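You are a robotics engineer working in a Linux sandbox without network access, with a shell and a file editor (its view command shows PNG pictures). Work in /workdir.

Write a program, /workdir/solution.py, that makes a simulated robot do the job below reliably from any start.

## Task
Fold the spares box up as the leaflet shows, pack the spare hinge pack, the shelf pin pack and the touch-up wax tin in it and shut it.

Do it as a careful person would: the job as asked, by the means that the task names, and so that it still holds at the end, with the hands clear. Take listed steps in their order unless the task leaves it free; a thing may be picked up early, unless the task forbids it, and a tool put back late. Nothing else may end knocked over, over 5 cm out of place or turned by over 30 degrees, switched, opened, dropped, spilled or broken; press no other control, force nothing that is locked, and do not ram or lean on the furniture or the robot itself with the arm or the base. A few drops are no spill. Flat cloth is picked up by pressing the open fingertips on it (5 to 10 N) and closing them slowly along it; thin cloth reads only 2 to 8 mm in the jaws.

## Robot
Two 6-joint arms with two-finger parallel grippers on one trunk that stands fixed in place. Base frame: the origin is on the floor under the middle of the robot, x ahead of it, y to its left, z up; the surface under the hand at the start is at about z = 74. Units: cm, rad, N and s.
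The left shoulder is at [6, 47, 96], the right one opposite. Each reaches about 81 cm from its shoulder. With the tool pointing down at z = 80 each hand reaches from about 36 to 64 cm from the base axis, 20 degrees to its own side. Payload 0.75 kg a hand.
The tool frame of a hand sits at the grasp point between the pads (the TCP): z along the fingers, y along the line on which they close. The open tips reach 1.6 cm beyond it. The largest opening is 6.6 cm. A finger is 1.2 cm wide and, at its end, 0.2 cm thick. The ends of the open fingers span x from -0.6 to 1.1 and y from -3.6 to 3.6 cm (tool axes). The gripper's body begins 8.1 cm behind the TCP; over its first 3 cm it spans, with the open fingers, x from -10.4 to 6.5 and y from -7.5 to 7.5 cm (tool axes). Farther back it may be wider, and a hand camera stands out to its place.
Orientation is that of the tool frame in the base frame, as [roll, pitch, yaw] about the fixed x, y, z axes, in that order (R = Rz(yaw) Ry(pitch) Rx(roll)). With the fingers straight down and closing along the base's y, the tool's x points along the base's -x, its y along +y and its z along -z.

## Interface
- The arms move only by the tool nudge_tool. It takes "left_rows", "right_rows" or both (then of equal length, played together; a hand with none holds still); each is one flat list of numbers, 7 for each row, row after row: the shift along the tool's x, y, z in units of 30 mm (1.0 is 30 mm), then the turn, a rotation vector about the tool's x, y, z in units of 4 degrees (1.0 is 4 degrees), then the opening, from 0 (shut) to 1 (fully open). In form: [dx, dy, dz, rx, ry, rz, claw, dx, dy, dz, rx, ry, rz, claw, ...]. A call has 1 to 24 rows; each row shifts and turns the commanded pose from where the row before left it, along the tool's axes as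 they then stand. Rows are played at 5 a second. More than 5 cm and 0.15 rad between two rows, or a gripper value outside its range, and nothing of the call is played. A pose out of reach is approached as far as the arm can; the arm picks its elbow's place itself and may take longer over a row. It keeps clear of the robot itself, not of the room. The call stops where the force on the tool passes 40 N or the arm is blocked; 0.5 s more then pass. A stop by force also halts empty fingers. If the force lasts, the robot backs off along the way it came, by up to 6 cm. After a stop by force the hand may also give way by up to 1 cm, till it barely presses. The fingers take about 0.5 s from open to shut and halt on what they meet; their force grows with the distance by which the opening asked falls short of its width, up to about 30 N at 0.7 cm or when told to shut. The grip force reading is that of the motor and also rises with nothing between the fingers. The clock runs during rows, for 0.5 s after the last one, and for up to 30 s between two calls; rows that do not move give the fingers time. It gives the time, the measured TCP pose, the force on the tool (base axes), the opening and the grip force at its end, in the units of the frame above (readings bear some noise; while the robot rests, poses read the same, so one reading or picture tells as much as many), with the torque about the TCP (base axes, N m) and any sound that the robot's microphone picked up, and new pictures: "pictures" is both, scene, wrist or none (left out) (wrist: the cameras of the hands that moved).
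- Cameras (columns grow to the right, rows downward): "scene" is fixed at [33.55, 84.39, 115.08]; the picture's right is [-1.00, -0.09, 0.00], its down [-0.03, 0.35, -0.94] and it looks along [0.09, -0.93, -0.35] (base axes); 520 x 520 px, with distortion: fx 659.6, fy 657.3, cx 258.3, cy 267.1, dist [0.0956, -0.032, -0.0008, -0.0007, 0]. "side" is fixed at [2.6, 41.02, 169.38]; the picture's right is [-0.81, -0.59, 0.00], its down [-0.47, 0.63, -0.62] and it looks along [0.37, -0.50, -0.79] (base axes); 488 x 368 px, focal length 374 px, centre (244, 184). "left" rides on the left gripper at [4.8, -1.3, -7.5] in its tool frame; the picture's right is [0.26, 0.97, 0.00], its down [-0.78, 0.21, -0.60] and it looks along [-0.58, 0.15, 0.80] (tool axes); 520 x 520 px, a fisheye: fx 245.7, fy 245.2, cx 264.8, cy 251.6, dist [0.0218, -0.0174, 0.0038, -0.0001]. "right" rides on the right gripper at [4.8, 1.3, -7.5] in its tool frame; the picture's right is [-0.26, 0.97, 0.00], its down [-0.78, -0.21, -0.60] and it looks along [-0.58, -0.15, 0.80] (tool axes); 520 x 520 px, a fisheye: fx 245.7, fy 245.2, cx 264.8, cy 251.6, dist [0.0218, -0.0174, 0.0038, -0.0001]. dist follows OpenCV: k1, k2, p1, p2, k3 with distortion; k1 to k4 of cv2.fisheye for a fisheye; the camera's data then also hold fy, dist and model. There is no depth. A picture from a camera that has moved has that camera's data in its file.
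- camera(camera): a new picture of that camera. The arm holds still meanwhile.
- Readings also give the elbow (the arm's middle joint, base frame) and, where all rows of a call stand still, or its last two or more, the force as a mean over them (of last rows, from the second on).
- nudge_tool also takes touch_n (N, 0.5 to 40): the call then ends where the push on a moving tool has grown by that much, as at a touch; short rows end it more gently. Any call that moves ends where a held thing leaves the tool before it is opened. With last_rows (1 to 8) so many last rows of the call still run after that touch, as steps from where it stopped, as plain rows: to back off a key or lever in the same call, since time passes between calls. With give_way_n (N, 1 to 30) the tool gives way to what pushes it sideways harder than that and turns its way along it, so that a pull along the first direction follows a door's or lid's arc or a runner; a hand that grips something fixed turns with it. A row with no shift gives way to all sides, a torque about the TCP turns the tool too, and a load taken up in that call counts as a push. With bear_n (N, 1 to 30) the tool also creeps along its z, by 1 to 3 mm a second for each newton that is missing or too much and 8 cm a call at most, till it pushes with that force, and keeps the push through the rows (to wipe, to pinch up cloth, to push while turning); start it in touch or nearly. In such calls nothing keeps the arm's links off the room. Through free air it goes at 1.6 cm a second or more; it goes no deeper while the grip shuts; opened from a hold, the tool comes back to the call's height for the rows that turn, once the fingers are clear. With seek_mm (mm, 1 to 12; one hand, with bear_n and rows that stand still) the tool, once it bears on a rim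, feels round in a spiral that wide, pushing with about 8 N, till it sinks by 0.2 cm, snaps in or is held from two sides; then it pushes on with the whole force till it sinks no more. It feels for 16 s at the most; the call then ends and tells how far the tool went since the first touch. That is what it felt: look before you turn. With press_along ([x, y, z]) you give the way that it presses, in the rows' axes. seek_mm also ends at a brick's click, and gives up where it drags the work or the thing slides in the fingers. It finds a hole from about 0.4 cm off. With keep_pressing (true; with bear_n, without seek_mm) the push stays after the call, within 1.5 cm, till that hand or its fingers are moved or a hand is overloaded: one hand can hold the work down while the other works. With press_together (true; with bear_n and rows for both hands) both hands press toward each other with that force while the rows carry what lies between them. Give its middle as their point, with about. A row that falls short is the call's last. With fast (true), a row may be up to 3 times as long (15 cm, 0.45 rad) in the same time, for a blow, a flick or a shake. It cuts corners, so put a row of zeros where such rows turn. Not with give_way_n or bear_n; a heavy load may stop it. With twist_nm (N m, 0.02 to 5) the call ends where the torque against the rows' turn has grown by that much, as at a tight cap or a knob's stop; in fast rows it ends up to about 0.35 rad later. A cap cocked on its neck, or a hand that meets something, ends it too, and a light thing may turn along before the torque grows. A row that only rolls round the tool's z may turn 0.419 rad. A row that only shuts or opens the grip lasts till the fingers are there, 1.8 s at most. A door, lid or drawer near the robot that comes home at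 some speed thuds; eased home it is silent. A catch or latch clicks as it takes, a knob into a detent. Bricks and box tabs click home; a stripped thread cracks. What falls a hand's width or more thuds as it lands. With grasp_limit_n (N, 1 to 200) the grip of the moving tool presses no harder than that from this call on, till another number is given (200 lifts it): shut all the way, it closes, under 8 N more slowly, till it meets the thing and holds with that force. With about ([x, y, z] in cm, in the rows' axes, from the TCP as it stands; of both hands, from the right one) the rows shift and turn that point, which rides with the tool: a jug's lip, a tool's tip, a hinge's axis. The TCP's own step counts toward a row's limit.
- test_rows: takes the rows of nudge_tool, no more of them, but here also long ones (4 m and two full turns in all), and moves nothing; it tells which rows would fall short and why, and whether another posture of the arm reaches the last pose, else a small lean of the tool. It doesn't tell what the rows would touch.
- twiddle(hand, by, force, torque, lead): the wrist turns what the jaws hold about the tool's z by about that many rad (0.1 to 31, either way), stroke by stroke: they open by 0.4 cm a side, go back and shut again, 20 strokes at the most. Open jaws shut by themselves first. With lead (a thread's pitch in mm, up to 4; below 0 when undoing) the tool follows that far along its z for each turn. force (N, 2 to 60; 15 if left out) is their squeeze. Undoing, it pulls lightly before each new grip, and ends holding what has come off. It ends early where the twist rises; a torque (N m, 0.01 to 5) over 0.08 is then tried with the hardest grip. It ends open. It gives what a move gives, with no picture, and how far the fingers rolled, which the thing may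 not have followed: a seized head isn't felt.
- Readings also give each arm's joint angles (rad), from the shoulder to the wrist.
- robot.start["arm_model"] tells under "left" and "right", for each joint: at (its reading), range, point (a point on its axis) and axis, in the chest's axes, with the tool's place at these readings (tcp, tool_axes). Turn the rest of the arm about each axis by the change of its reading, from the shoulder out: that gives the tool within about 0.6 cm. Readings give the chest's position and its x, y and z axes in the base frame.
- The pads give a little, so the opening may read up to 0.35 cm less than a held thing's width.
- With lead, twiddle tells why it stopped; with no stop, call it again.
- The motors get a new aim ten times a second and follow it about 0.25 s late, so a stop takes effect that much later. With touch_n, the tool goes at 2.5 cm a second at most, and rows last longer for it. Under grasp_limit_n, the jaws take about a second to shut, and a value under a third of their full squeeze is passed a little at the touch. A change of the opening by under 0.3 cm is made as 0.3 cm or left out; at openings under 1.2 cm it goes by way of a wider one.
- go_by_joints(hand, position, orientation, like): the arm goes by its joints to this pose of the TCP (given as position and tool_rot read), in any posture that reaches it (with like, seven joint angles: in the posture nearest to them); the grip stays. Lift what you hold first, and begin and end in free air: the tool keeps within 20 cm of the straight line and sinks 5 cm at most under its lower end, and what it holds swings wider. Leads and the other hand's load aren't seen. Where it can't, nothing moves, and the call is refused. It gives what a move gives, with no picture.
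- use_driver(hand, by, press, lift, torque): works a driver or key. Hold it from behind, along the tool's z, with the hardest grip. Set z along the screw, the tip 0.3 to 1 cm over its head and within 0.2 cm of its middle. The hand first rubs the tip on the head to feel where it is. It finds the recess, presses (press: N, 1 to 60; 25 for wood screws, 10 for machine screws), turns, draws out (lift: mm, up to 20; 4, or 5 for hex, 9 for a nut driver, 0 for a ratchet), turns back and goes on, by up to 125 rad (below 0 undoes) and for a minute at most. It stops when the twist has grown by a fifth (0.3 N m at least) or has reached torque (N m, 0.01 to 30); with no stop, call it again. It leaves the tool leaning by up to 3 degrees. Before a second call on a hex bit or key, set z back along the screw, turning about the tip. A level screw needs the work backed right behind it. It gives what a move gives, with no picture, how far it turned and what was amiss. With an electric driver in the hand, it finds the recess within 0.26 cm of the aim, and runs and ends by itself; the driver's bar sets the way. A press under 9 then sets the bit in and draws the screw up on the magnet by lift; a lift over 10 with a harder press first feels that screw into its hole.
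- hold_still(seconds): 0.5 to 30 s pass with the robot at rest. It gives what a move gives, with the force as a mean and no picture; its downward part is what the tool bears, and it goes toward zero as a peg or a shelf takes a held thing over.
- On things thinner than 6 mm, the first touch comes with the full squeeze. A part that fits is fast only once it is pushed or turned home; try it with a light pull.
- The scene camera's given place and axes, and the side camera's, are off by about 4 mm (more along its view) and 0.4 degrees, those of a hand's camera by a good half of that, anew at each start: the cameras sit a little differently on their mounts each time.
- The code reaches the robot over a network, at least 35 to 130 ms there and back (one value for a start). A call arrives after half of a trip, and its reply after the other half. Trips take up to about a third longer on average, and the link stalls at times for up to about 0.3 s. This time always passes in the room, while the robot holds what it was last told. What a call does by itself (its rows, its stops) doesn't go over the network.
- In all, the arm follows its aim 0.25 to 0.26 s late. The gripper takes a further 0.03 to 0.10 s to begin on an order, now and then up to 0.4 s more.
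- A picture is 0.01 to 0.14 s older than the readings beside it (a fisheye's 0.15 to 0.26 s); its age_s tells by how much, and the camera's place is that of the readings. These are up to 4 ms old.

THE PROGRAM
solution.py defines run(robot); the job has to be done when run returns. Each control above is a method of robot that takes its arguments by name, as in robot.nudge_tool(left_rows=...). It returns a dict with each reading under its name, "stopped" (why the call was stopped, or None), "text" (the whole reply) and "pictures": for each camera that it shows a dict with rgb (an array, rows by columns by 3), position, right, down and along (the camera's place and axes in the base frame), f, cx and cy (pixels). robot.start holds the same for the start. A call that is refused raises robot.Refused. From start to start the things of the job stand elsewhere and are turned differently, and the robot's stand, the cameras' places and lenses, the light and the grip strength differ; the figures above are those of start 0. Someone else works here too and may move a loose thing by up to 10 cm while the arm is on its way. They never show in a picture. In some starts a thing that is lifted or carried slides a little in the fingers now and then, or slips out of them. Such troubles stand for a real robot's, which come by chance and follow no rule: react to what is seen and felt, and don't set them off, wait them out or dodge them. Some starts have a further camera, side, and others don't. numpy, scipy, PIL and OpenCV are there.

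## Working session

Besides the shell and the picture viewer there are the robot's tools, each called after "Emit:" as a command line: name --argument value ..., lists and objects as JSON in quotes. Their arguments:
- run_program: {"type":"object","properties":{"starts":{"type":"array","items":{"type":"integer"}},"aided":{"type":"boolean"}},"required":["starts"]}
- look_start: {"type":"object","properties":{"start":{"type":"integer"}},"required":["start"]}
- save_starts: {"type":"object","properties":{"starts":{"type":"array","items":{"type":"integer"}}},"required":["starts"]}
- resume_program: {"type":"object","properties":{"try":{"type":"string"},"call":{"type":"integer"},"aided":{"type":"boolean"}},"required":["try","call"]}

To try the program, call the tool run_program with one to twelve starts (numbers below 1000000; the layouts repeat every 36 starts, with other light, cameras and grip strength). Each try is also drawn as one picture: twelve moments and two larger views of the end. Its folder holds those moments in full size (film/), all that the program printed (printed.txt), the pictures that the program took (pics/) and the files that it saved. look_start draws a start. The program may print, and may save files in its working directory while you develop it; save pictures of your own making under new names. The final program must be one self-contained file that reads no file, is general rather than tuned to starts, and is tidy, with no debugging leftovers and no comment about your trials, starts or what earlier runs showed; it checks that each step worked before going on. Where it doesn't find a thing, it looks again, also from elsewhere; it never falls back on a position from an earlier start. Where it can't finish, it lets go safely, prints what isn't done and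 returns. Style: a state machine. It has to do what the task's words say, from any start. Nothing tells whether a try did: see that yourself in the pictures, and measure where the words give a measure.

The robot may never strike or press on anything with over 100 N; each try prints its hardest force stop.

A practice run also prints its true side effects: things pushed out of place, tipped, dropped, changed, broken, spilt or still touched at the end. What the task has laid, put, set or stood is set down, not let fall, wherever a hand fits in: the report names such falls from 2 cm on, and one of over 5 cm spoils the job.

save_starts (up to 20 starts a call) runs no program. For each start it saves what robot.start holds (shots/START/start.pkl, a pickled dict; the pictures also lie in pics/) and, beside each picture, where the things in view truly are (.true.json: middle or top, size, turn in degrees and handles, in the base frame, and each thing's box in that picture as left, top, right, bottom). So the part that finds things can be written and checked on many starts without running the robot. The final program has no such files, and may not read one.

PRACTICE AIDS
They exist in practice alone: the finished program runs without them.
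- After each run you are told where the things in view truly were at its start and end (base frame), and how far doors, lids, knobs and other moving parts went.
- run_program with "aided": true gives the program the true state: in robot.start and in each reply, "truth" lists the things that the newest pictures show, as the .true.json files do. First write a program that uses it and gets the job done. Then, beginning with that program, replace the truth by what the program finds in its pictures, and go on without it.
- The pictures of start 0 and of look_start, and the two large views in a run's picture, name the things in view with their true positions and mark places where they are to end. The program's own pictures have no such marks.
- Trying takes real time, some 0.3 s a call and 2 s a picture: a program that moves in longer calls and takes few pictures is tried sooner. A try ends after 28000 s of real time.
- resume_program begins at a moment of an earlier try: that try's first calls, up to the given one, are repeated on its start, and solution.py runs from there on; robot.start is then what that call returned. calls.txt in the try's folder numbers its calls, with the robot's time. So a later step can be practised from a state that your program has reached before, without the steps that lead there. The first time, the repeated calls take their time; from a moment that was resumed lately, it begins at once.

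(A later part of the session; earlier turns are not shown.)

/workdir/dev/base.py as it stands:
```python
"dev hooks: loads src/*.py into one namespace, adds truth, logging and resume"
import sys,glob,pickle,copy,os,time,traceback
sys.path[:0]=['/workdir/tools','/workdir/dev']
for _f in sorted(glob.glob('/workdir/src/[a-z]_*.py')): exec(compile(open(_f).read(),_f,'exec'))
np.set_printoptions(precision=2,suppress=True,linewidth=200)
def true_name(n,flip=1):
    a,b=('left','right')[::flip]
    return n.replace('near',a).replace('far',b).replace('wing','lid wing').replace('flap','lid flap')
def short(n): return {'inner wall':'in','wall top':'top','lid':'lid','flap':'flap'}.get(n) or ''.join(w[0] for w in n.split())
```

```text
truly, at the end (base frame, cm): spares box middle [41.7, -10.9, 74.1], turned -1.0 degrees; spare hinge pack middle [45.2, -10.7, 75.5], turned 89.0 degrees; spares box inside top [41.7, -10.8, 74.3], turned -1.0 degrees; shelf pin pack middle [37.8, -14.1, 75.4], turned 90.0 degrees; touch-up wax tin middle [37.9, -6.8, 75.5], turned 146.0 degrees; spares box left front ear middle [34.8, -19.2, 76.8], turned to 89.6 degrees (shut 90.0, open 0.0); spares box wall top middle [41.6, -19.3, 79.5], turned to 83.5 degrees (shut 90.0, open 0.0); spares box front wall middle [41.6, -19.6, 76.8], turned to 89.5 degrees (shut 90.0, open 0.0); spares box inner wall middle [41.6, -18.9, 76.9], turned to 95.7 degrees (shut 90.0, open 0.0); spares box lid flap middle [41.6, -18.4, 76.9], turned to 86.3 degrees (shut 90.0, open 0.0); spares box right front ear middle [48.3, -19.3, 76.8], turned to 89.6 degrees (shut 90.0, open 0.0); spares box left side middle [32.0, -10.8, 76.8], turned to 89.5 degrees (shut 90.0, open 0.0); spares box left lid wing middle [32.5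, -10.4, 77.2], turned to 90.3 degrees (shut 90.0, open 0.0); spares box lid middle [41.7, -10.2, 79.3], turned to 93.5 degrees (shut 90.0, open 0.0); spares box right lid wing middle [50.9, -10.6, 77.2], turned to 90.1 degrees (shut 90.0, open 0.0); spares box right side middle [51.3, -11.0, 76.8], turned to 89.4 degrees (shut 90.0, open 0.0)
truly, parts that move: spares box back wall turns from 90 (shut) to 0 (open) degrees: -0 at the start, -0.4 to 90.5 on the way, 87.7 at the end; spares box right back ear turns from 90 (shut) to 0 (open) degrees: 0 at the start, -37.2 to 144 on the way, 89.5 at the end; spares box left front ear turns from 90 (shut) to 0 (open) degrees: -0 at the start, -51.5 to 140.3 on the way, 89.6 at the end; spares box inner wall turns from 90 (shut) to 0 (open) degrees: -0 at the start, -0 to 109.4 on the way, 95.7 at the end; spares box wall top turns from 90 (shut) to 0 (open) degrees: -0 at the start, -0 to 96.9 on the way, 83.5 at the end; spares box front wall turns from 90 (shut) to 0 (open) degrees: -0 at the start, -0.8 to 90.5 on the way, 89.5 at the end; spares box lid turns from 90 (shut) to 0 (open) degrees: 0 at the start, -3 to 93.5 on the way, 93.5 at the end; spares box left back ear turns from 90 (shut) to 0 (open) degrees: 0 at the start, -51.5 to 146.1 on the way, 89.5 at the end
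tuck: can't make out the lid and the flap
tuck: can't make out the lid and the flap
END 1103 174 gap 1

start 138: the program ran to its end; ended at 2079 s after 962 calls; force stops 0; side effects: none; picture: runs/109_start138/film.png
truly, at the start (base frame, cm): spares box middle [28.9, -13.2, 74.1], turned 13.0 degrees; spare hinge pack middle [55.8, -29.8, 75.2], turned -98.0 degrees; spares box inside top [28.9, -13.0, 74.3], turned 13.0 degrees; shelf pin pack middle [34.2, -43.8, 75.1], turned 70.0 degrees; touch-up wax tin middle [33.7, 39.0, 75.2], turned 102.0 degrees; spares box back wall middle [26.3, -2.2, 74.1], turned to -0.0 degrees (shut 90.0, open 0.0); spares box lid middle [23.8, 8.3, 74.1], turned to 0.0 degrees (shut 90.0, open 0.0); spares box right back ear middle [38.3, 0.6, 74.1], turned to 0.0 degrees (shut 90.0, open 0.0); spares box right lid wing middle [34.7, 11.2, 74.1], turned to 0.0 degrees (shut 90.0, open 0.0); spares box left back ear middle [14.4, -5.1, 74.1], turned to 0.0 degrees (shut 90.0, open 0.0); spares box left lid wing middle [12.8, 6.1, 74.1], turned to 0.0 degrees (shut 90.0, open 0.0); spares box right side middle [40.9, -10.4, 74.1], turned to 0.0 degrees (shut 90.0, open 0.0); spares box lid flap middle [21.4, 18.4, 74.1], turned to 0.0 degrees (shut 90.0, open 0.0); spares box left side middle [16.9, -16.0, 74.1], turned to 0.0 degrees (shut 90.0, open 0.0); spares box inner wall middle [32.9, -30.0, 74.1], turned to -0.0 degrees (shut 90.0, open 0.0); spares box wall top middle [32.2, -27.1, 74.1], turned to -0.0 degrees (shut 90.0, open 0.0)
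truly, at the end (base frame, cm): spares box middle [39.7, -7.4, 74.1], turned -4.0 degrees; spare hinge pack middle [43.3, -7.8, 75.5], turned -94.0 degrees; spares box inside top [39.7, -7.2, 74.3], turned -4.0 degrees; shelf pin pack middle [35.7, -10.3, 75.4], turned 85.0 degrees; touch-up wax tin middle [36.0, -3.5, 75.5], turned 0.0 degrees; spares box wall top middle [39.2, -15.7, 79.5], turned to 82.0 degrees (shut 90.0, open 0.0); spares box left front ear middle [32.4, -15.2, 76.8], turned to 89.6 degrees (shut 90.0, open 0.0); spares box front wall middle [39.1, -16.0, 76.8], turned to 89.5 degrees (shut 90.0, open 0.0); spares box inner wall middle [39.2, -15.3, 76.9], turned to 97.1 degrees (shut 90.0, open 0.0); spares box lid flap middle [39.2, -14.9, 76.7], turned to 85.7 degrees (shut 90.0, open 0.0); spares box right front ear middle [45.9, -16.1, 76.8], turned to 89.6 degrees (shut 90.0, open 0.0); spares box lid middle [39.8, -6.7, 79.2], turned to 94.1 degrees (shut 90.0, open 0.0); spares box left side middle [30.1, -6.7, 76.8], turned to 89.8 degrees (shut 90.0, open 0.0); spares box left lid wing middle [30.7, -6.3, 77.1], turned to 92.6 degrees (shut 90.0, open 0.0); spares box right side middle [49.4, -8.0, 76.8], turned to 89.7 degrees (shut 90.0, open 0.0); spares box left back ear middle [33.6, 1.4, 76.8], turned to 89.5 degrees (shut 90.0, open 0.0)
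truly, parts that move: spares box back wall turns from 90 (shut) to 0 (open) degrees: -0 at the start, -0.3 to 90.5 on the way, 87.7 at the end; spares box lid turns from 90 (shut) to 0 (open) degrees: 0 at the start, -1.5 to 94.1 on the way, 94.1 at the end; spares box right back ear turns from 90 (shut) to 0 (open) degrees: 0 at the start, -65.2 to 144.2 on the way, 89.5 at the end; spares box right lid wing turns from 90 (shut) to 0 (open) degrees: 0 at the start, 0 to 160 on the way, 94.8 at the end; spares box left back ear turns from 90 (shut) to 0 (open) degrees: 0 at the start, -69 to 147.7 on the way, 89.5 at the end; spares box left lid wing turns from 90 (shut) to 0 (open) degrees: 0 at the start, 0 to 155.9 on the way, 92.6 at the end; spares box right side turns from 90 (shut) to 0 (open) degrees: 0 at the start, 0 to 157 on the way, 89.7 at the end; spares box lid flap turns from 90 (shut) to 0 (open) degrees: 0 at the start, -12 to 124.6 on the way, 85.7 at the end
END 962 143 gap -2

start 139: the program ran to its end; ended at 1746 s after 778 calls; force stops 0; side effects: none; picture: runs/109_start139/film.png
truly, at the start (base frame, cm): spares box middle [40.2, -14.3, 74.1], turned 22.0 degrees; spare hinge pack middle [41.9, -41.9, 75.2], turned 178.0 degrees; spares box inside top [40.2, -14.2, 74.3], turned 22.0 degrees; shelf pin pack middle [28.8, -44.1, 75.1], turned 62.0 degrees; touch-up wax tin middle [45.2, 26.3, 75.2], turned -97.0 degrees; spares box left front ear middle [33.0, -29.3, 74.1], turned to -0.0 degrees (shut 90.0, open 0.0); spares box left side middle [28.8, -18.9, 74.1], turned to 0.0 degrees (shut 90.0, open 0.0); spares box wall top middle [45.5, -27.6, 74.1], turned to -0.0 degrees (shut 90.0, open 0.0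); spares box inner wall middle [46.6, -30.4, 74.1], turned to -0.0 degrees (shut 90.0, open 0.0); spares box lid middle [32.1, 6.2, 74.1], turned to 0.0 degrees (shut 90.0, open 0.0); spares box front wall middle [44.4, -24.9, 74.1], turned to -0.0 degrees (shut 90.0, open 0.0); spares box left lid wing middle [21.5, 2.4, 74.1], turned to 0.0 degrees (shut 90.0, open 0.0); spares box back wall middle [36.1, -3.8, 74.1], turned to -0.0 degrees (shut 90.0, open 0.0); spares box left back ear middle [24.7, -8.4, 74.1], turned to 0.0 degrees (shut 90.0, open 0.0); spares box lid flap middle [28.2, 15.8, 74.1], turned to 0.0 degrees (shut 90.0, open 0.0); spares box right lid wing middle [42.4, 10.7, 74.1], turned to 0.0 degrees (shut 90.0, open 0.0)
truly, at the end (base frame, cm): spares box middle [40.2, -13.7, 74.1], turned 15.0 degrees; spare hinge pack middle [41.9, -41.9, 75.2], turned 178.0 degrees; spares box inside top [40.2, -13.5, 74.3], turned 15.0 degrees; shelf pin pack middle [28.8, -44.1, 75.1], turned 62.0 degrees; touch-up wax tin middle [45.2, 26.3, 75.2], turned -97.0 degrees; spares box inner wall middle [42.8, -23.4, 80.4], turned to 80.7 degrees (shut 90.0, open 0.0); spares box left front ear middle [35.9, -23.6, 76.8], turned to 87.5 degrees (shut 90.0, open 0.0); spares box wall top middle [43.4, -25.4, 78.6], turned to 13.2 degrees (shut 90.0, open 0.0); spares box front wall middle [42.9, -23.7, 76.2], turned to 51.8 degrees (shut 90.0, open 0.0); spares box lid flap middle [31.9, 17.7, 74.2], turned to 0.0 degrees (shut 90.0, open 0.0); spares box left side middle [30.9, -16.2, 76.8], turned to 90.2 degrees (shut 90.0, open 0.0); spares box right front ear middle [49.0, -20.1, 76.9], turned to 88.6 degrees (shut 90.0, open 0.0); spares box left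 back ear middle [31.6, -7.2, 76.8], turned to 85.8 degrees (shut 90.0, open 0.0); spares box right lid wing middle [45.3, 10.9, 74.2], turned to 0.0 degrees (shut 90.0, open 0.0); spares box lid middle [34.5, 7.7, 74.1], turned to -0.0 degrees (shut 90.0, open 0.0); spares box right side middle [49.6, -11.2, 76.8], turned to 88.2 degrees (shut 90.0, open 0.0)
truly, parts that move: spares box left front ear turns from 90 (shut) to 0 (open) degrees: -0 at the start, -47.5 to 145.5 on the way, 87.5 at the end; spares box left side turns from 90 (shut) to 0 (open) degrees: 0 at the start, 0 to 151.5 on the way, 90.2 at the end; spares box wall top turns from 90 (shut) to 0 (open) degrees: -0 at the start, -0.5 to 28.9 on the way, 13.2 at the end; spares box inner wall turns from 90 (shut) to 0 (open) degrees: -0 at the start, -0 to 135.6 on the way, 80.7 at the end; spares box lid turns from 90 (shut) to 0 (open) degrees: 0 at the start, -0.1 to 0.2 on the way, -0 at the end; spares box front wall turns from 90 (shut) to 0 (open) degrees: -0 at the start, -0.3 to 90.5 on the way, 51.8 at the end; spares box left lid wing turns from 90 (shut) to 0 (open) degrees: 0 at the start, 0 to 0.1 on the way, 0.1 at the end; spares box back wall turns from 90 (shut) to 0 (open) degrees: -0 at the start, -0.5 to 1.2 on the way, 0 at the end
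front_wall: the inner wall hasn't come down
front_wall: the inner wall hasn't come down
front_wall: the inner wall hasn't come down
front_wall: the inner wall hasn't come down
front_wall: the inner wall hasn't come down
front_wall: the inner wall hasn't come down
Not done: front wall, back wall, lid flaps, pack, lift lid, shut, tuck, check
END 778 104 gap 180

start 140: the program ran to its end; ended at 1947 s after 893 calls; force stops 0; side effects: none; picture: runs/109_start140/film.png
truly, at the start (base frame, cm): spares box middle [34.8, -5.7, 74.1], turned -2.0 degrees; spare hinge pack middle [48.5, -26.9, 75.2], turned 116.0 degrees; spares box inside top [34.8, -5.6, 74.3], turned -2.0 degrees; shelf pin pack middle [37.5, -36.5, 75.1], turned -5.0 degrees; touch-up wax tin middle [33.1, 34.0, 75.2], turned -14.0 degrees; spares box right front ear middle [46.6, -17.5, 74.1], turned to -0.0 degrees (shut 90.0, open 0.0); spares box inner wall middle [34.1, -23.0, 74.1], turned to -0.0 degrees (shut 90.0, open 0.0); spares box left back ear middle [23.0, 6.0, 74.1], turned to 0.0 degrees (shut 90.0, open 0.0); spares box back wall middle [35.3, 5.6, 74.1], turned to -0.0 degrees (shut 90.0, open 0.0); spares box wall top middle [34.2, -20.0, 74.1], turned to -0.0 degrees (shut 90.0, open 0.0); spares box left side middle [22.5, -5.2, 74.1], turned to 0.0 degrees (shut 90.0, open 0.0); spares box front wall middle [34.3, -17.1, 74.1], turned to -0.0 degrees (shut 90.0, open 0.0); spares box left lid wing middle [24.5, 17.2, 74.1], turned to 0.0 degrees (shut 90.0, open 0.0); spares box lid middle [35.7, 16.4, 74.1], turned to 0.0 degrees (shut 90.0, open 0.0); spares box right back ear middle [47.6, 5.0, 74.1], turned to 0.0 degrees (shut 90.0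, open 0.0); spares box left front ear middle [22.0, -16.5, 74.1], turned to -0.0 degrees (shut 90.0, open 0.0)
truly, at the end (base frame, cm): spares box middle [37.7, -4.7, 74.1], turned 0.0 degrees; spare hinge pack middle [41.4, -4.6, 75.5], turned -90.0 degrees; spares box inside top [37.7, -4.5, 74.3], turned 0.0 degrees; shelf pin pack middle [34.1, -7.9, 75.4], turned 91.0 degrees; touch-up wax tin middle [33.7, -0.9, 75.5], turned -39.0 degrees; spares box wall top middle [37.7, -13.0, 79.5], turned to 82.2 degrees (shut 90.0, open 0.0); spares box left front ear middle [31.0, -13.0, 76.8], turned to 89.6 degrees (shut 90.0, open 0.0); spares box front wall middle [37.7, -13.4, 76.8], turned to 89.5 degrees (shut 90.0, open 0.0); spares box inner wall middle [37.7, -12.7, 76.9], turned to 96.9 degrees (shut 90.0, open 0.0); spares box lid flap middle [37.7, -12.2, 76.7], turned to 85.8 degrees (shut 90.0, open 0.0); spares box left side middle [28.1, -4.7, 76.8], turned to 89.6 degrees (shut 90.0, open 0.0); spares box left lid wing middle [28.6, -4.3, 77.1], turned to 91.5 degrees (shut 90.0, open 0.0); spares box lid middle [37.7, -4.0, 79.2], turned to 94.0 degrees (shut 90.0, open 0.0); spares box left back ear middle [31.0, 3.7, 76.8], turned to 89.5 degrees (shut 90.0, open 0.0); spares box back wall middle [37.7, 4.1, 76.8], turned to 87.7 degrees (shut 90.0, open 0.0); spares box right back ear middle [44.5, 3.7, 76.8], turned to 89.5 degrees (shut 90.0, open 0.0)
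truly, parts that move: spares box right front ear turns from 90 (shut) to 0 (open) degrees: -0 at the start, -27.9 to 146 on the way, 89.6 at the end; spares box inner wall turns from 90 (shut) to 0 (open) degrees: -0 at the start, -0 to 109.4 on the way, 96.9 at the end; spares box left back ear turns from 90 (shut) to 0 (open) degrees: 0 at the start, -50.4 to 147.4 on the way, 89.5 at the end; spares box back wall turns from 90 (shut) to 0 (open) degrees: -0 at the start, -0.1 to 90.5 on the way, 87.7 at the end; spares box wall top turns from 90 (shut) to 0 (open) degrees: -0 at the start, -0 to 99.7 on the way, 82.2 at the end; spares box left side turns from 90 (shut) to 0 (open) degrees: 0 at the start, 0 to 152.3 on the way, 89.6 at the end; spares box front wall turns from 90 (shut) to 0 (open) degrees: -0 at the start, -1.6 to 90.5 on the way, 89.5 at the end; spares box left lid wing turns from 90 (shut) to 0 (open) degrees: 0 at the start, 0 to 153.6 on the way, 91.5 at the end
END 893 131 gap 0

start 141: the program ran to its end; ended at 1961 s after 941 calls; force stops 0; side effects: none; picture: runs/109_start141/film.png
truly, at the start (base frame, cm): spares box middle [39.3, -18.6, 74.1], turned -22.0 degrees; spare hinge pack middle [48.6, -56.2, 75.2], turned 52.0 degrees; spares box inside top [39.3, -18.4, 74.3], turned -22.0 degrees; shelf pin pack middle [33.6, -41.7, 75.1], turned -19.0 degrees; touch-up wax tin middle [37.3, 23.2, 75.2], turned -111.0 degrees; spares box left back ear middle [32.0, -3.6, 74.1], turned to 0.0 degrees (shut 90.0, open 0.0); spares box left side middle [27.8, -14.0, 74.1], turned to 0.0 degrees (shut 90.0, open 0.0); spares box left lid wing middle [37.1, 6.4, 74.1], turned to 0.0 degrees (shut 90.0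, open 0.0); spares box back wall middle [43.4, -8.1, 74.1], turned to -0.0 degrees (shut 90.0, open 0.0); spares box lid middle [47.4, 2.0, 74.1], turned to 0.0 degrees (shut 90.0, open 0.0); spares box left front ear middle [23.7, -24.5, 74.1], turned to -0.0 degrees (shut 90.0, open 0.0); spares box lid flap middle [51.3, 11.6, 74.1], turned to 0.0 degrees (shut 90.0, open 0.0); spares box front wall middle [35.1, -29.1, 74.1], turned to -0.0 degrees (shut 90.0, open 0.0); spares box inner wall middle [32.9, -34.6, 74.1], turned to -0.0 degrees (shut 90.0, open 0.0); spares box right back ear middle [54.8, -12.7, 74.1], turned to 0.0 degrees (shut 90.0, open 0.0); spares box wall top middle [33.9, -31.9, 74.1], turned to -0.0 degrees (shut 90.0, open 0.0)
truly, at the end (base frame, cm): spares box middle [38.2, -4.6, 74.1], turned 0.0 degrees; spare hinge pack middle [41.9, -4.5, 75.5], turned 90.0 degrees; spares box inside top [38.2, -4.4, 74.3], turned 0.0 degrees; shelf pin pack middle [34.3, -8.0, 75.4], turned 90.0 degrees; touch-up wax tin middle [34.3, -1.0, 75.5], turned 173.0 degrees; spares box wall top middle [38.2, -12.9, 79.5], turned to 82.0 degrees (shut 90.0, open 0.0); spares box left front ear middle [31.5, -12.9, 76.8], turned to 89.6 degrees (shut 90.0, open 0.0); spares box front wall middle [38.2, -13.3, 76.8], turned to 89.5 degrees (shut 90.0, open 0.0); spares box inner wall middle [38.2, -12.6, 76.9], turned to 97.2 degrees (shut 90.0, open 0.0); spares box lid flap middle [38.2, -12.1, 76.7], turned to 85.7 degrees (shut 90.0, open 0.0); spares box right front ear middle [45.0, -12.9, 76.8], turned to 89.6 degrees (shut 90.0, open 0.0); spares box left side middle [28.5, -4.6, 76.8], turned to 89.6 degrees (shut 90.0, open 0.0); spares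 box left lid wing middle [29.1, -4.2, 77.1], turned to 91.9 degrees (shut 90.0, open 0.0); spares box lid middle [38.2, -3.9, 79.2], turned to 94.1 degrees (shut 90.0, open 0.0); spares box left back ear middle [31.5, 3.7, 76.8], turned to 89.5 degrees (shut 90.0, open 0.0); spares box back wall middle [38.2, 4.2, 76.8], turned to 87.7 degrees (shut 90.0, open 0.0)
truly, parts that move: spares box left back ear turns from 90 (shut) to 0 (open) degrees: 0 at the start, -64.7 to 144.1 on the way, 89.5 at the end; spares box left side turns from 90 (shut) to 0 (open) degrees: 0 at the start, 0 to 156.6 on the way, 89.6 at the end; spares box left lid wing turns from 90 (shut) to 0 (open) degrees: 0 at the start, 0 to 154.7 on the way, 91.9 at the end; spares box back wall turns from 90 (shut) to 0 (open) degrees: -0 at the start, -0.1 to 90.5 on the way, 87.7 at the end; spares box lid turns from 90 (shut) to 0 (open) degrees: 0 at the start, -1.5 to 94.1 on the way, 94.1 at the end; spares box left front ear turns from 90 (shut) to 0 (open) degrees: -0 at the start, -64.8 to 144.2 on the way, 89.6 at the end; spares box lid flap turns from 90 (shut) to 0 (open) degrees: 0 at the start, -12.9 to 127.4 on the way, 85.7 at the end; spares box front wall turns from 90 (shut) to 0 (open) degrees: -0 at the start, -0.5 to 90.5 on the way, 89.5 at the end
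END 941 140 gap -1

start 142: the program ran to its end; ended at 2137 s after 991 calls; force stops 1, the hardest at 40 N; side effects: none; picture: runs/109_start142/film.png
truly, at the start (base frame, cm): spares box middle [39.0, 7.9, 74.1], turned 25.0 degrees; spare hinge pack middle [36.0, -34.0, 75.2], turned 92.0 degrees; spares box inside top [38.9, 8.0, 74.3], turned 25.0 degrees; shelf pin pack middle [45.8, -21.3, 75.1], turned -100.0 degrees; touch-up wax tin middle [48.8, 35.1, 75.2], turned -59.0 degrees; spares box left front ear middle [32.5, -7.5, 74.1], turned to -0.0 degrees (shut 90.0, open 0.0); spares box back wall middle [34.2, 18.1, 74.1], turned to -0.0 degrees (shut 90.0, open 0.0); spares box left back ear middle [23.1, 12.9, 74.1], turned to 0.0 degrees (shut 90.0, open 0.0); spares box left side middle [27.8, 2.7, 74.1], turned to 0.0 degrees (shut 90.0, open 0.0); spares box inner wall middle [46.2, -7.8, 74.1], turned to -0.0 degrees (shut 90.0, open 0.0); spares box wall top middle [45.0, -5.1, 74.1], turned to -0.0 degrees (shut 90.0, open 0.0); spares box front wall middle [43.7, -2.4, 74.1], turned to -0.0 degrees (shut 90.0, open 0.0); spares box lid middle [29.7, 27.9, 74.1], turned to 0.0 degrees (shut 90.0, open 0.0); spares box right back ear middle [45.4, 23.2, 74.1], turned to 0.0 degrees (shut 90.0, open 0.0); spares box right side middle [50.1, 13.0, 74.1], turned to 0.0 degrees (shut 90.0, open 0.0); spares box left lid wing middle [19.3, 23.5, 74.1], turned to 0.0 degrees (shut 90.0, open 0.0)
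truly, at the end (base frame, cm): spares box middle [38.2, -4.9, 74.1], turned -1.0 degrees; spare hinge pack middle [41.7, -4.6, 75.5], turned -90.0 degrees; spares box inside top [38.3, -4.8, 74.3], turned -1.0 degrees; shelf pin pack middle [34.4, -8.3, 75.4], turned -91.0 degrees; touch-up wax tin middle [34.4, -1.2, 75.5], turned -130.0 degrees; spares box wall top middle [38.1, -13.3, 79.5], turned to 84.3 degrees (shut 90.0, open 0.0); spares box left front ear middle [31.4, -13.2, 76.8], turned to 89.6 degrees (shut 90.0, open 0.0); spares box front wall middle [38.1, -13.6, 76.8], turned to 89.5 degrees (shut 90.0, open 0.0); spares box inner wall middle [38.1, -12.9, 76.9], turned to 94.9 degrees (shut 90.0, open 0.0); spares box lid flap middle [38.1, -12.5, 76.7], turned to 85.7 degrees (shut 90.0, open 0.0); spares box right front ear middle [44.9, -13.4, 76.8], turned to 89.6 degrees (shut 90.0, open 0.0); spares box left side middle [28.6, -4.8, 76.8], turned to 89.6 degrees (shut 90.0, open 0.0); spares box left lid wing middle [29.2, -4.4, 77.1], turned to 93.4 degrees (shut 90.0, open 0.0); spares box lid middle [38.3, -4.2, 79.2], turned to 94.1 degrees (shut 90.0, open 0.0); spares box left back ear middle [31.6, 3.5, 76.8], turned to 89.5 degrees (shut 90.0, open 0.0); spares box back wall middle [38.4, 3.8, 76.8], turned to 87.7 degrees (shut 90.0, open 0.0)
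truly, parts that move: spares box left front ear turns from 90 (shut) to 0 (open) degrees: -0 at the start, -49.1 to 144.5 on the way, 89.6 at the end; spares box back wall turns from 90 (shut) to 0 (open) degrees: -0 at the start, -0.6 to 90.5 on the way, 87.7 at the end; spares box left back ear turns from 90 (shut) to 0 (open) degrees: 0 at the start, -49 to 145.9 on the way, 89.5 at the end; spares box left side turns from 90 (shut) to 0 (open) degrees: 0 at the start, 0 to 152 on the way, 89.6 at the end; spares box inner wall turns from 90 (shut) to 0 (open) degrees: -0 at the start, -0 to 109.3 on the way, 94.9 at the end; spares box wall top turns from 90 (shut) to 0 (open) degrees: -0 at the start, -0.2 to 107.4 on the way, 84.3 at the end; spares box front wall turns from 90 (shut) to 0 (open) degrees: -0 at the start, -0.8 to 90 on the way, 89.5 at the end; spares box lid turns from 90 (shut) to 0 (open) degrees: 0 at the start, -1.5 to 94.1 on the way, 94.1 at the end
sides: the box has been moved
back_wall: stopped in row 1 (right hand): the force on the tool passed its limit at 40 N (the readings are from after the stop); the commanded pose is now the measured one
END 991 147 gap 0

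start 143: the program ran to its end; ended at 2002 s after 896 calls; force stops 0; side effects: none; picture: runs/109_start143/film.png
truly, at the start (base frame, cm): spares box middle [37.0, -6.8, 74.1], turned -10.0 degrees; spare hinge pack middle [43.9, -41.1, 75.2], turned -14.0 degrees; spares box inside top [37.1, -6.7, 74.3], turned -10.0 degrees; shelf pin pack middle [34.0, -39.6, 75.1], turned -86.0 degrees; touch-up wax tin middle [58.3, 32.4, 75.2], turned 144.0 degrees; spares box back wall middle [39.1, 4.3, 74.1], turned to -0.0 degrees (shut 90.0, open 0.0); spares box left back ear middle [27.0, 6.5, 74.1], turned to 0.0 degrees (shut 90.0, open 0.0); spares box left side middle [24.9, -4.6, 74.1], turned to 0.0 degrees (shut 90.0, open 0.0); spares box lid middle [41.0, 14.9, 74.1], turned to 0.0 degrees (shut 90.0, open 0.0); spares box left lid wing middle [30.0, 17.3, 74.1], turned to 0.0 degrees (shut 90.0, open 0.0); spares box right back ear middle [51.2, 2.0, 74.1], turned to 0.0 degrees (shut 90.0, open 0.0); spares box right side middle [49.1, -9.1, 74.1], turned to 0.0 degrees (shut 90.0, open 0.0); spares box right lid wing middle [52.2, 13.2, 74.1], turned to 0.0 degrees (shut 90.0, open 0.0); spares box inner wall middle [33.9, -23.8, 74.1], turned to -0.0 degrees (shut 90.0, open 0.0); spares box front wall middle [35.0, -18.0, 74.1], turned to -0.0 degrees (shut 90.0, open 0.0); spares box left front ear middle [22.9, -15.7, 74.1], turned to -0.0 degrees (shut 90.0, open 0.0)
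truly, at the end (base frame, cm): spares box middle [37.7, -8.0, 74.1], turned -2.0 degrees; spare hinge pack middle [41.4, -7.9, 75.5], turned 88.0 degrees; spares box inside top [37.8, -7.8, 74.3], turned -2.0 degrees; shelf pin pack middle [33.8, -11.4, 75.4], turned -92.0 degrees; touch-up wax tin middle [34.0, -4.0, 75.5], turned 78.0 degrees; spares box wall top middle [37.4, -16.3, 79.5], turned to 82.3 degrees (shut 90.0, open 0.0); spares box left front ear middle [30.7, -16.0, 76.8], turned to 89.6 degrees (shut 90.0, open 0.0); spares box front wall middle [37.4, -16.6, 76.8], turned to 89.5 degrees (shut 90.0, open 0.0); spares box inner wall middle [37.4, -15.9, 76.9], turned to 96.9 degrees (shut 90.0, open 0.0); spares box lid flap middle [37.4, -15.5, 76.9], turned to 86.3 degrees (shut 90.0, open 0.0); spares box right front ear middle [44.1, -16.6, 76.8], turned to 89.6 degrees (shut 90.0, open 0.0); spares box lid middle [37.8, -7.3, 79.3], turned to 93.5 degrees (shut 90.0, open 0.0); spares box left side middle [28.1, -7.5, 76.8], turned to 89.5 degrees (shut 90.0, open 0.0); spares box left lid wing middle [28.7, -7.2, 77.2], turned to 93.2 degrees (shut 90.0, open 0.0); spares box right lid wing middle [46.8, -8.0, 77.2], turned to 94.9 degrees (shut 90.0, open 0.0); spares box right side middle [47.4, -8.4, 76.8], turned to 89.5 degrees (shut 90.0, open 0.0)
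truly, parts that move: spares box back wall turns from 90 (shut) to 0 (open) degrees: -0 at the start, -0.5 to 90.5 on the way, 87.7 at the end; spares box left back ear turns from 90 (shut) to 0 (open) degrees: 0 at the start, -63 to 143.1 on the way, 89.5 at the end; spares box left side turns from 90 (shut) to 0 (open) degrees: 0 at the start, 0 to 156.1 on the way, 89.5 at the end; spares box lid turns from 90 (shut) to 0 (open) degrees: 0 at the start, -2.7 to 93.5 on the way, 93.5 at the end; spares box left lid wing turns from 90 (shut) to 0 (open) degrees: 0 at the start, 0 to 156.5 on the way, 93.2 at the end; spares box right back ear turns from 90 (shut) to 0 (open) degrees: 0 at the start, -30.9 to 146 on the way, 89.5 at the end; spares box right side turns from 90 (shut) to 0 (open) degrees: 0 at the start, 0 to 147.5 on the way, 89.5 at the end; spares box right lid wing turns from 90 (shut) to 0 (open) degrees: 0 at the start, 0 to 159.8 on the way, 94.9 at the end
END 896 133 gap -2
```

```bash
cd /workdir; grep -n "== pack" -A14 runs/109_start132/trace.txt | cut -c1-260 | head -40; ls runs/109_start132/snap*pack*; sed -n '/^def resume_any/,/^def /p' dev/drv.py; cat dev/paper.py | head -40
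```

```text
86:== pack #779 t=1610 fw=91/90? top=78/81 in=100/98 bw=-0/5 flap=65/64 ns=90/90 nW=92/93 nfe=90/90? nbe=86/86 fs=90/89 fW=95/95 ffe=90/90? fbe=88/87 @37.2,-7.5,-8 e0.4,0.1,0
87-#783   sight hinge 0.05 [0.28 0.06] 1 
88-#786   look r 1p q0.76  @37.1,-7.6,-8 e0.3,0.0,-0
89-#790   sight hinge 0.05 [0.29 0.02] 0 
90-#802 FAULT no free way for the right hand to [41. -8. 75.] ['pack:315', 'stow:303', 'carry:474', 'route:131']
91-== recover #802 t=1654 fw=90/90 top=78/81 in=100/98 bw=2/5? flap=64/64 ns=89/90? nW=92/93 nfe=90/90 nbe=86/86? fs=90/89 fW=95/95? ffe=90/90 fbe=87/87 @37.1,-7.6,-8 e0.3,0.0,-0
92-#809   look l 1p q0.83  @37.0,-7.8,-8 e0.2,-0.2,0
93:== pack #809 t=1669 fw=91/90? top=77/81 in=100/98 bw=4/5 flap=64/64 ns=90/90 nW=92/93 nfe=90/90? nbe=85/86 fs=89/89 fW=96/95 ffe=90/90? fbe=87/87 @37.0,-7.8,-8 e0.2,-0.2,0
94-#813   sight hinge 0.05 [ 0.28 -0.  ] 1 
95-#816   look r 1p q0.88  @37.0,-7.7,-8 e0.2,-0.1,0
96-#823   sight hinge 0.05 [ 0.31 -0.03] 0 
97-#836 FAULT no free way for the right hand to [41. -8. 75.] ['pack:315', 'stow:303', 'carry:474', 'route:131']
98-== recover #836 t=1729 fw=91/90 top=77/81 in=100/98 bw=5/5? flap=64/64 ns=90/90? nW=92/93 nfe=90/90 nbe=85/86? fs=89/89 fW=95/95? ffe=90/90 fbe=87/87 @37.0,-7.7,-8 e0.2,-0.1,0
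99-#843   look l 1p q0.85  @37.0,-7.8,-8 e0.2,-0.2,0
100:== pack #843 t=1744 fw=91/90? top=76/81 in=100/98 bw=6/5 flap=63/64 ns=91/90 nW=94/93 nfe=90/90? nbe=85/86 fs=89/89 fW=95/95 ffe=90/90? fbe=87/87 @37.0,-7.8,-8 e0.2,-0.2,0
101-#847   sight hinge 0.05 [0.31 0.08] 0 
102-#850   look r 1p q0.88  @37.0,-7.7,-8 e0.2,-0.1,0
103-#857   sight hinge 0.05 [0.3  0.05] -1 
104-#867 FAULT no free way for the right hand to [41. -8. 75.] ['pack:315', 'stow:303', 'carry:474', 'route:131']
105-== recover #867 t=1804 fw=91/90 top=76/81 in=100/98 bw=6/5? flap=62/64 ns=90/90? nW=94/93 nfe=90/90 nbe=85/86? fs=89/89 fW=95/95? ffe=90/90 fbe=87/87 @37.0,-7.7,-8 e0.2,-0.1,0
106-#874   look l 1p q0.86  @37.0,-7.7,-8 e0.2,-0.1,0
107:== pack #874 t=1818 fw=91/90? top=76/81 in=100/98 bw=7/5 flap=62/64 ns=90/90 nW=94/93 nfe=90/90? nbe=85/86 fs=89/89 fW=95/95 ffe=90/90? fbe=87/87 @37.0,-7.7,-8 e0.2,-0.1,0
108-#878   sight hinge 0.05 [0.34 0.03] 0 
109-#881   look r 1p q0.87  @37.0,-7.7,-8 e0.2,-0.1,0
110-#888   sight hinge 0.05 [0.33 0.03] -1 
111-#903 FAULT no free way for the right hand to [41. -8. 75.] ['pack:315', 'stow:303', 'carry:474', 'route:131']
112-== recover #903 t=1883 fw=91/90 top=76/81 in=100/98 bw=7/5? flap=62/64 ns=90/90? nW=94/93 nfe=90/90 nbe=85/86? fs=89/89 fW=95/95? ffe=90/90 fbe=87/87 @37.0,-7.7,-8 e0.2,-0.1,0
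113-#910   look l 1p q0.85  @37.0,-7.7,-8 e0.2,-0.1,0
114:== pack #910 t=1898 fw=91/90? top=75/81 in=100/98 bw=7/5 flap=61/64 ns=91/90 nW=95/93 nfe=90/90? nbe=85/86 fs=89/89 fW=95/95 ffe=90/90? fbe=87/87 @37.0,-7.7,-8 e0.2,-0.1,0
115-#914   sight hinge 0.04 [0.36 0.09] 0 
116-#917   look r 1p q0.87  @37.0,-7.7,-8 e0.2,-0.1,0
117-#924   sight hinge 0.06 [0.34 0.05] 0 
118-#934 FAULT no free way for the right hand to [41. -8. 75.] ['pack:315', 'stow:303', 'carry:474', 'route:131']
119-== recover #934 t=1957 fw=91/90 top=75/81 in=100/98 bw=7/5? flap=61/64 ns=90/90? nW=94/93 nfe=90/90 nbe=86/86? fs=89/89 fW=95/95? ffe=90/90 fbe=87/87 @37.0,-7.7,-8 e0.2,-0.1,0
120-#941   look l 1p q0.85  @37.0,-7.7,-8 e0.2,-0.1,0
121:== pack #941 t=1972 fw=91/90? top=74/81 in=100/98 bw=8/5 flap=61/64 ns=91/90 nW=95/93 nfe=90/90? nbe=85/86 fs=89/89 fW=95/95 ffe=90/90? fbe=87/87 @37.0,-7.7,-8 e0.2,-0.1,0
122-#945   sight hinge 0.04 [0.28 0.08] 1 
123-#948   look r 1p q0.87  @37.0,-7.7,-8 e0.2,-0.1,0
124-#948 FAULT no free way for the right hand to [ 60. -30.  84.] ['pack:315', 'stow:301', '__enter__:141', 'in_hand:493', 'pick:448', 'approach:435', 'travel:136', 'route:131']
125-== recover #948 t=1988 fw=91/90 top=74/81 in=100/98 bw=8/5 flap=61/64? ns=90/90 nW=94/93? nfe=90/90 nbe=86/86 fs=89/89 fW=95/95? ffe=90/90 fbe=87/87 @37.0,-7.7,-8 e0.2,-0.1,0
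runs/109_start132/snap_0779_pack.pkl
runs/109_start132/snap_0809_pack.pkl
runs/109_start132/snap_0843_pack.pkl
runs/109_start132/snap_0874_pack.pkl
runs/109_start132/snap_0910_pack.pkl
runs/109_start132/snap_0941_pack.pkl
def resume_any(robot,run,call):
    "from any logged call: the last snapshot, with the arms and the tracker from the log"
    d=glob.glob(f'/workdir/runs/{run}*')[0];snap=max(int(os.path.basename(f).split('_')[1]) for f in glob.glob(d+'/snap_*.pkl') if int(os.path.basename(f).split('_')[1])<=call)
    j=resume(robot,run,snap);j.rig.robot.n=call;L=pickle.load(open(d+'/log.pkl','rb'));n0=int(re.search(r'#(\d+)',open(d+'/trace.txt').read())[1]);L=L[:call-n0]
    p=[e for e in L if 'pic' in e][-1]['pic'];j.tracker.adopt(p['mean'].copy(),p['spread'].copy())
    e=[e for e in L if 'arms' in e][-1]
    for h in j.rig.hands:
        for k,v in e['arms'][h.name].items():
            if k not in('q','pose'): setattr(h,k,v)
        h.borne=h.load
    _take(j.rig,robot.start);return j
def st(tag,hand,*names): print(tag,'/'.join('%.0f'%tru(n) for n in names),'z%.1f w%.1f %.0fN'%(hand.pose.p[2]-TABLE,hand.width,hand.squeeze),force(hand).round())
"paper run from a snapshot: perfect tracking, the box does what is expected. python3 dev/paper.py RUNDIR [call] [until]"
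import sys;sys.path[:0]=['/workdir/dev']
from drv import *
import drv,base
drv.trace=print
class Fake:
    Refused=RuntimeError;n=0;T={};fresh=set();time=0;rows=0
    def hold_still(s,seconds): s.time+=seconds;s.n+=1
    def __init__(s): s.log=[{}]
def play(s,paths,rest=1,carrying=False,**o):
    n=max(map(len,paths.values()))+rest;s.robot.n+=(n+23)//24;s.robot.time+=n*.2+.7*((n+23)//24)
    for arm,path in paths.items():
        full=glide(arm.aim,path,3,6.7)
        for p in full:
            q=arm.solve(p)
            pts=hand_points([p])
            for k,sol in enumerate(JOB.solids):
                g=sol.gap(pts)[0]
                if g<0: JOB.warn(f'hits solid {k} {g:.1f}')
            if pts[:,2].min()<TABLE-.7: JOB.warn('under table %.1f'%pts[:,2].min())
            if JOB.other(arm) not in paths:
                d=cKDTree(hand_points([JOB.other(arm).pose])).query(pts)[0].min()
                if d<1.5: JOB.warn(f'hands {d:.1f}')
        arm.angles=q-arm.offset;arm.aim=path[-1];arm.width=path[-1].w if path[-1].w>0 else min(arm.width,JOB.held)
        if 'grasp_limit_n' in o and o['grasp_limit_n']==10: arm.width=5.6;arm.squeeze=8
Rig.play=play;Rig.take=lambda s,r:None
def see(s,view,reach=0):
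    s.quality=1;s.forget(ANGLES,1);s.forget(PLACE,.1);return True
Tracker.see=see;Item.stays=lambda s,v:True
class Paper(Dev):
    held=0.;warned=None
    def warn(s,m):
        k=(s.doing,m.split()[:-1])
        if k!=s.warned: print('   !!',s.doing,m)
        s.warned=k
    def picture(s,hand):
        s.npics+=1;hand.play([hand.aim],rest=2);s.rig.robot.n+=1;v=s.views[hand].imagined(hand.aim);return v
    def look(s,hand,*names,**k): return Job.look(s,hand,*names,**k)
    def perform(s,act):
        s.doing=act.move.__name__;t=time.time()
```

```bash
cd /workdir; grep -n "== front_wall" -A12 runs/109_start139/trace.txt | cut -c1-220 | head -40
```

```text
41:== front_wall #423 t=902 top=0/2 in=48/46 ns=90/90 nfe=87/87 nbe=86/86 fs=89/88 ffe=90/88? fbe=87/88 @42.2,-11.7,17 e-0.6,0.7,1
42-#423 press l
43-#432 lift_front_wall r
44-#444   look r 1p q0.78 fw=33/33 @42.2,-11.6,17 e-0.6,0.6,1
45-#444 break_wall_top r
46-#456   look r 1p q0.75 fw=12/18 top=58/13 in=17/58 @42.3,-11.4,17 e-0.5,0.8,1
47-#456 roll_wall_over r
48-#482 FAULT the inner wall hasn't come down ['front_wall:242']
49-== recover #482 t=1026 fw=55/47 top=58/11 in=50/71 ns=90/91 nfe=87/88 nbe=86/86 fs=89/88 ffe=89/89 fbe=87/87 @42.3,-11.4,17 e0.2,1.3,2
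50-#493   look l 1p q0.86  @41.6,-12.0,16 e-0.6,0.7,1
51:== front_wall #493 t=1045 fw=39/47 top=58/11? in=27/71 ns=91/91 nfe=87/88? nbe=86/86 fs=88/88 ffe=89/89 fbe=87/87 @41.6,-12.0,16 e-0.6,0.7,1
52-#493 press l
53-#501 roll_wall_over r
54-#507   look r 1p q0.81 top=58/11 in=29/71 @41.6,-11.9,16 e-0.6,0.8,1
55-#528 FAULT the inner wall hasn't come down ['front_wall:242']
56-== recover #528 t=1118 fw=55/52 top=58/13 in=50/79 ns=91/90 nfe=88/88 nbe=86/86 fs=89/88 ffe=89/89 fbe=87/87 @41.6,-11.9,16 e-0.1,1.1,1
57-#539   look l 1p q0.58 top=58/13 @41.2,-12.2,16 e-0.6,0.7,1
58-#550   look r 3p q0.87 fw=43/52 top=56/13 in=46/79 @41.2,-12.2,16 e-0.6,0.7,1
59:== front_wall #550 t=1183 fw=43/52 top=56/13 in=46/79 ns=90/90 nfe=89/88 nbe=86/86 fs=89/88? ffe=89/89 fbe=87/87 @41.2,-12.2,16 e-0.6,0.7,1
60-#550 press l
61-#561 roll_wall_over r
62-#567   look r 1p q0.90 top=56/13 in=46/79 @41.2,-12.2,16 e-0.6,0.7,1
63-#589 FAULT the inner wall hasn't come down ['front_wall:242']
64-== recover #589 t=1267 fw=55/52 top=58/13 in=50/80 ns=90/90 nfe=88/88 nbe=86/86 fs=89/88 ffe=89/89 fbe=87/87 @41.2,-12.2,16 e-0.2,1.0,1
65-#600   look l 1p q0.57 top=58/13 @40.9,-12.5,16 e-0.6,0.7,1
66-#611   look r 3p q0.87 fw=44/52 top=57/13 in=44/80 @40.9,-12.5,16 e-0.6,0.7,1
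67:== front_wall #611 t=1346 fw=44/52 top=57/13 in=44/80 ns=90/90 nfe=89/88 nbe=86/86 fs=89/88? ffe=89/89 fbe=87/87 @40.9,-12.5,16 e-0.6,0.7,1
68-#611 press l
69-#622 roll_wall_over r
70-#628   look r 1p q0.89 top=57/13 in=45/80 @40.9,-12.5,16 e-0.6,0.7,1
71-#649 FAULT the inner wall hasn't come down ['front_wall:242']
72-== recover #649 t=1428 fw=55/52 top=58/13 in=50/80 ns=90/90 nfe=88/88 nbe=86/86 fs=89/88 ffe=89/89 fbe=87/87 @40.9,-12.5,16 e-0.1,1.0,1
73-#660   look l 1p q0.59 top=58/13 @40.5,-12.8,16 e-0.5,0.7,1
74-#671   look r 3p q0.83 fw=40/52 top=57/13 in=48/80 @40.5,-12.7,16 e-0.5,0.8,1
75:== front_wall #671 t=1494 fw=40/52 top=57/13 in=48/80 ns=90/90 nfe=89/88 nbe=86/86 fs=89/88? ffe=89/89 fbe=87/87 @40.5,-12.7,16 e-0.5,0.8,1
76-#671 press l
77-#682 roll_wall_over r
78-#688   look r 1p q0.88 fw=43/52 top=57/13 in=47/80 @40.5,-12.7,16 e-0.5,0.7,1
79-#709 FAULT the inner wall hasn't come down ['front_wall:242']
80-== recover #709 t=1576 fw=55/52 top=58/13 in=50/80 ns=90/90 nfe=88/88 nbe=86/86 fs=89/88 ffe=89/89 fbe=87/87 @40.5,-12.7,16 e-0.0,0.9,1
```

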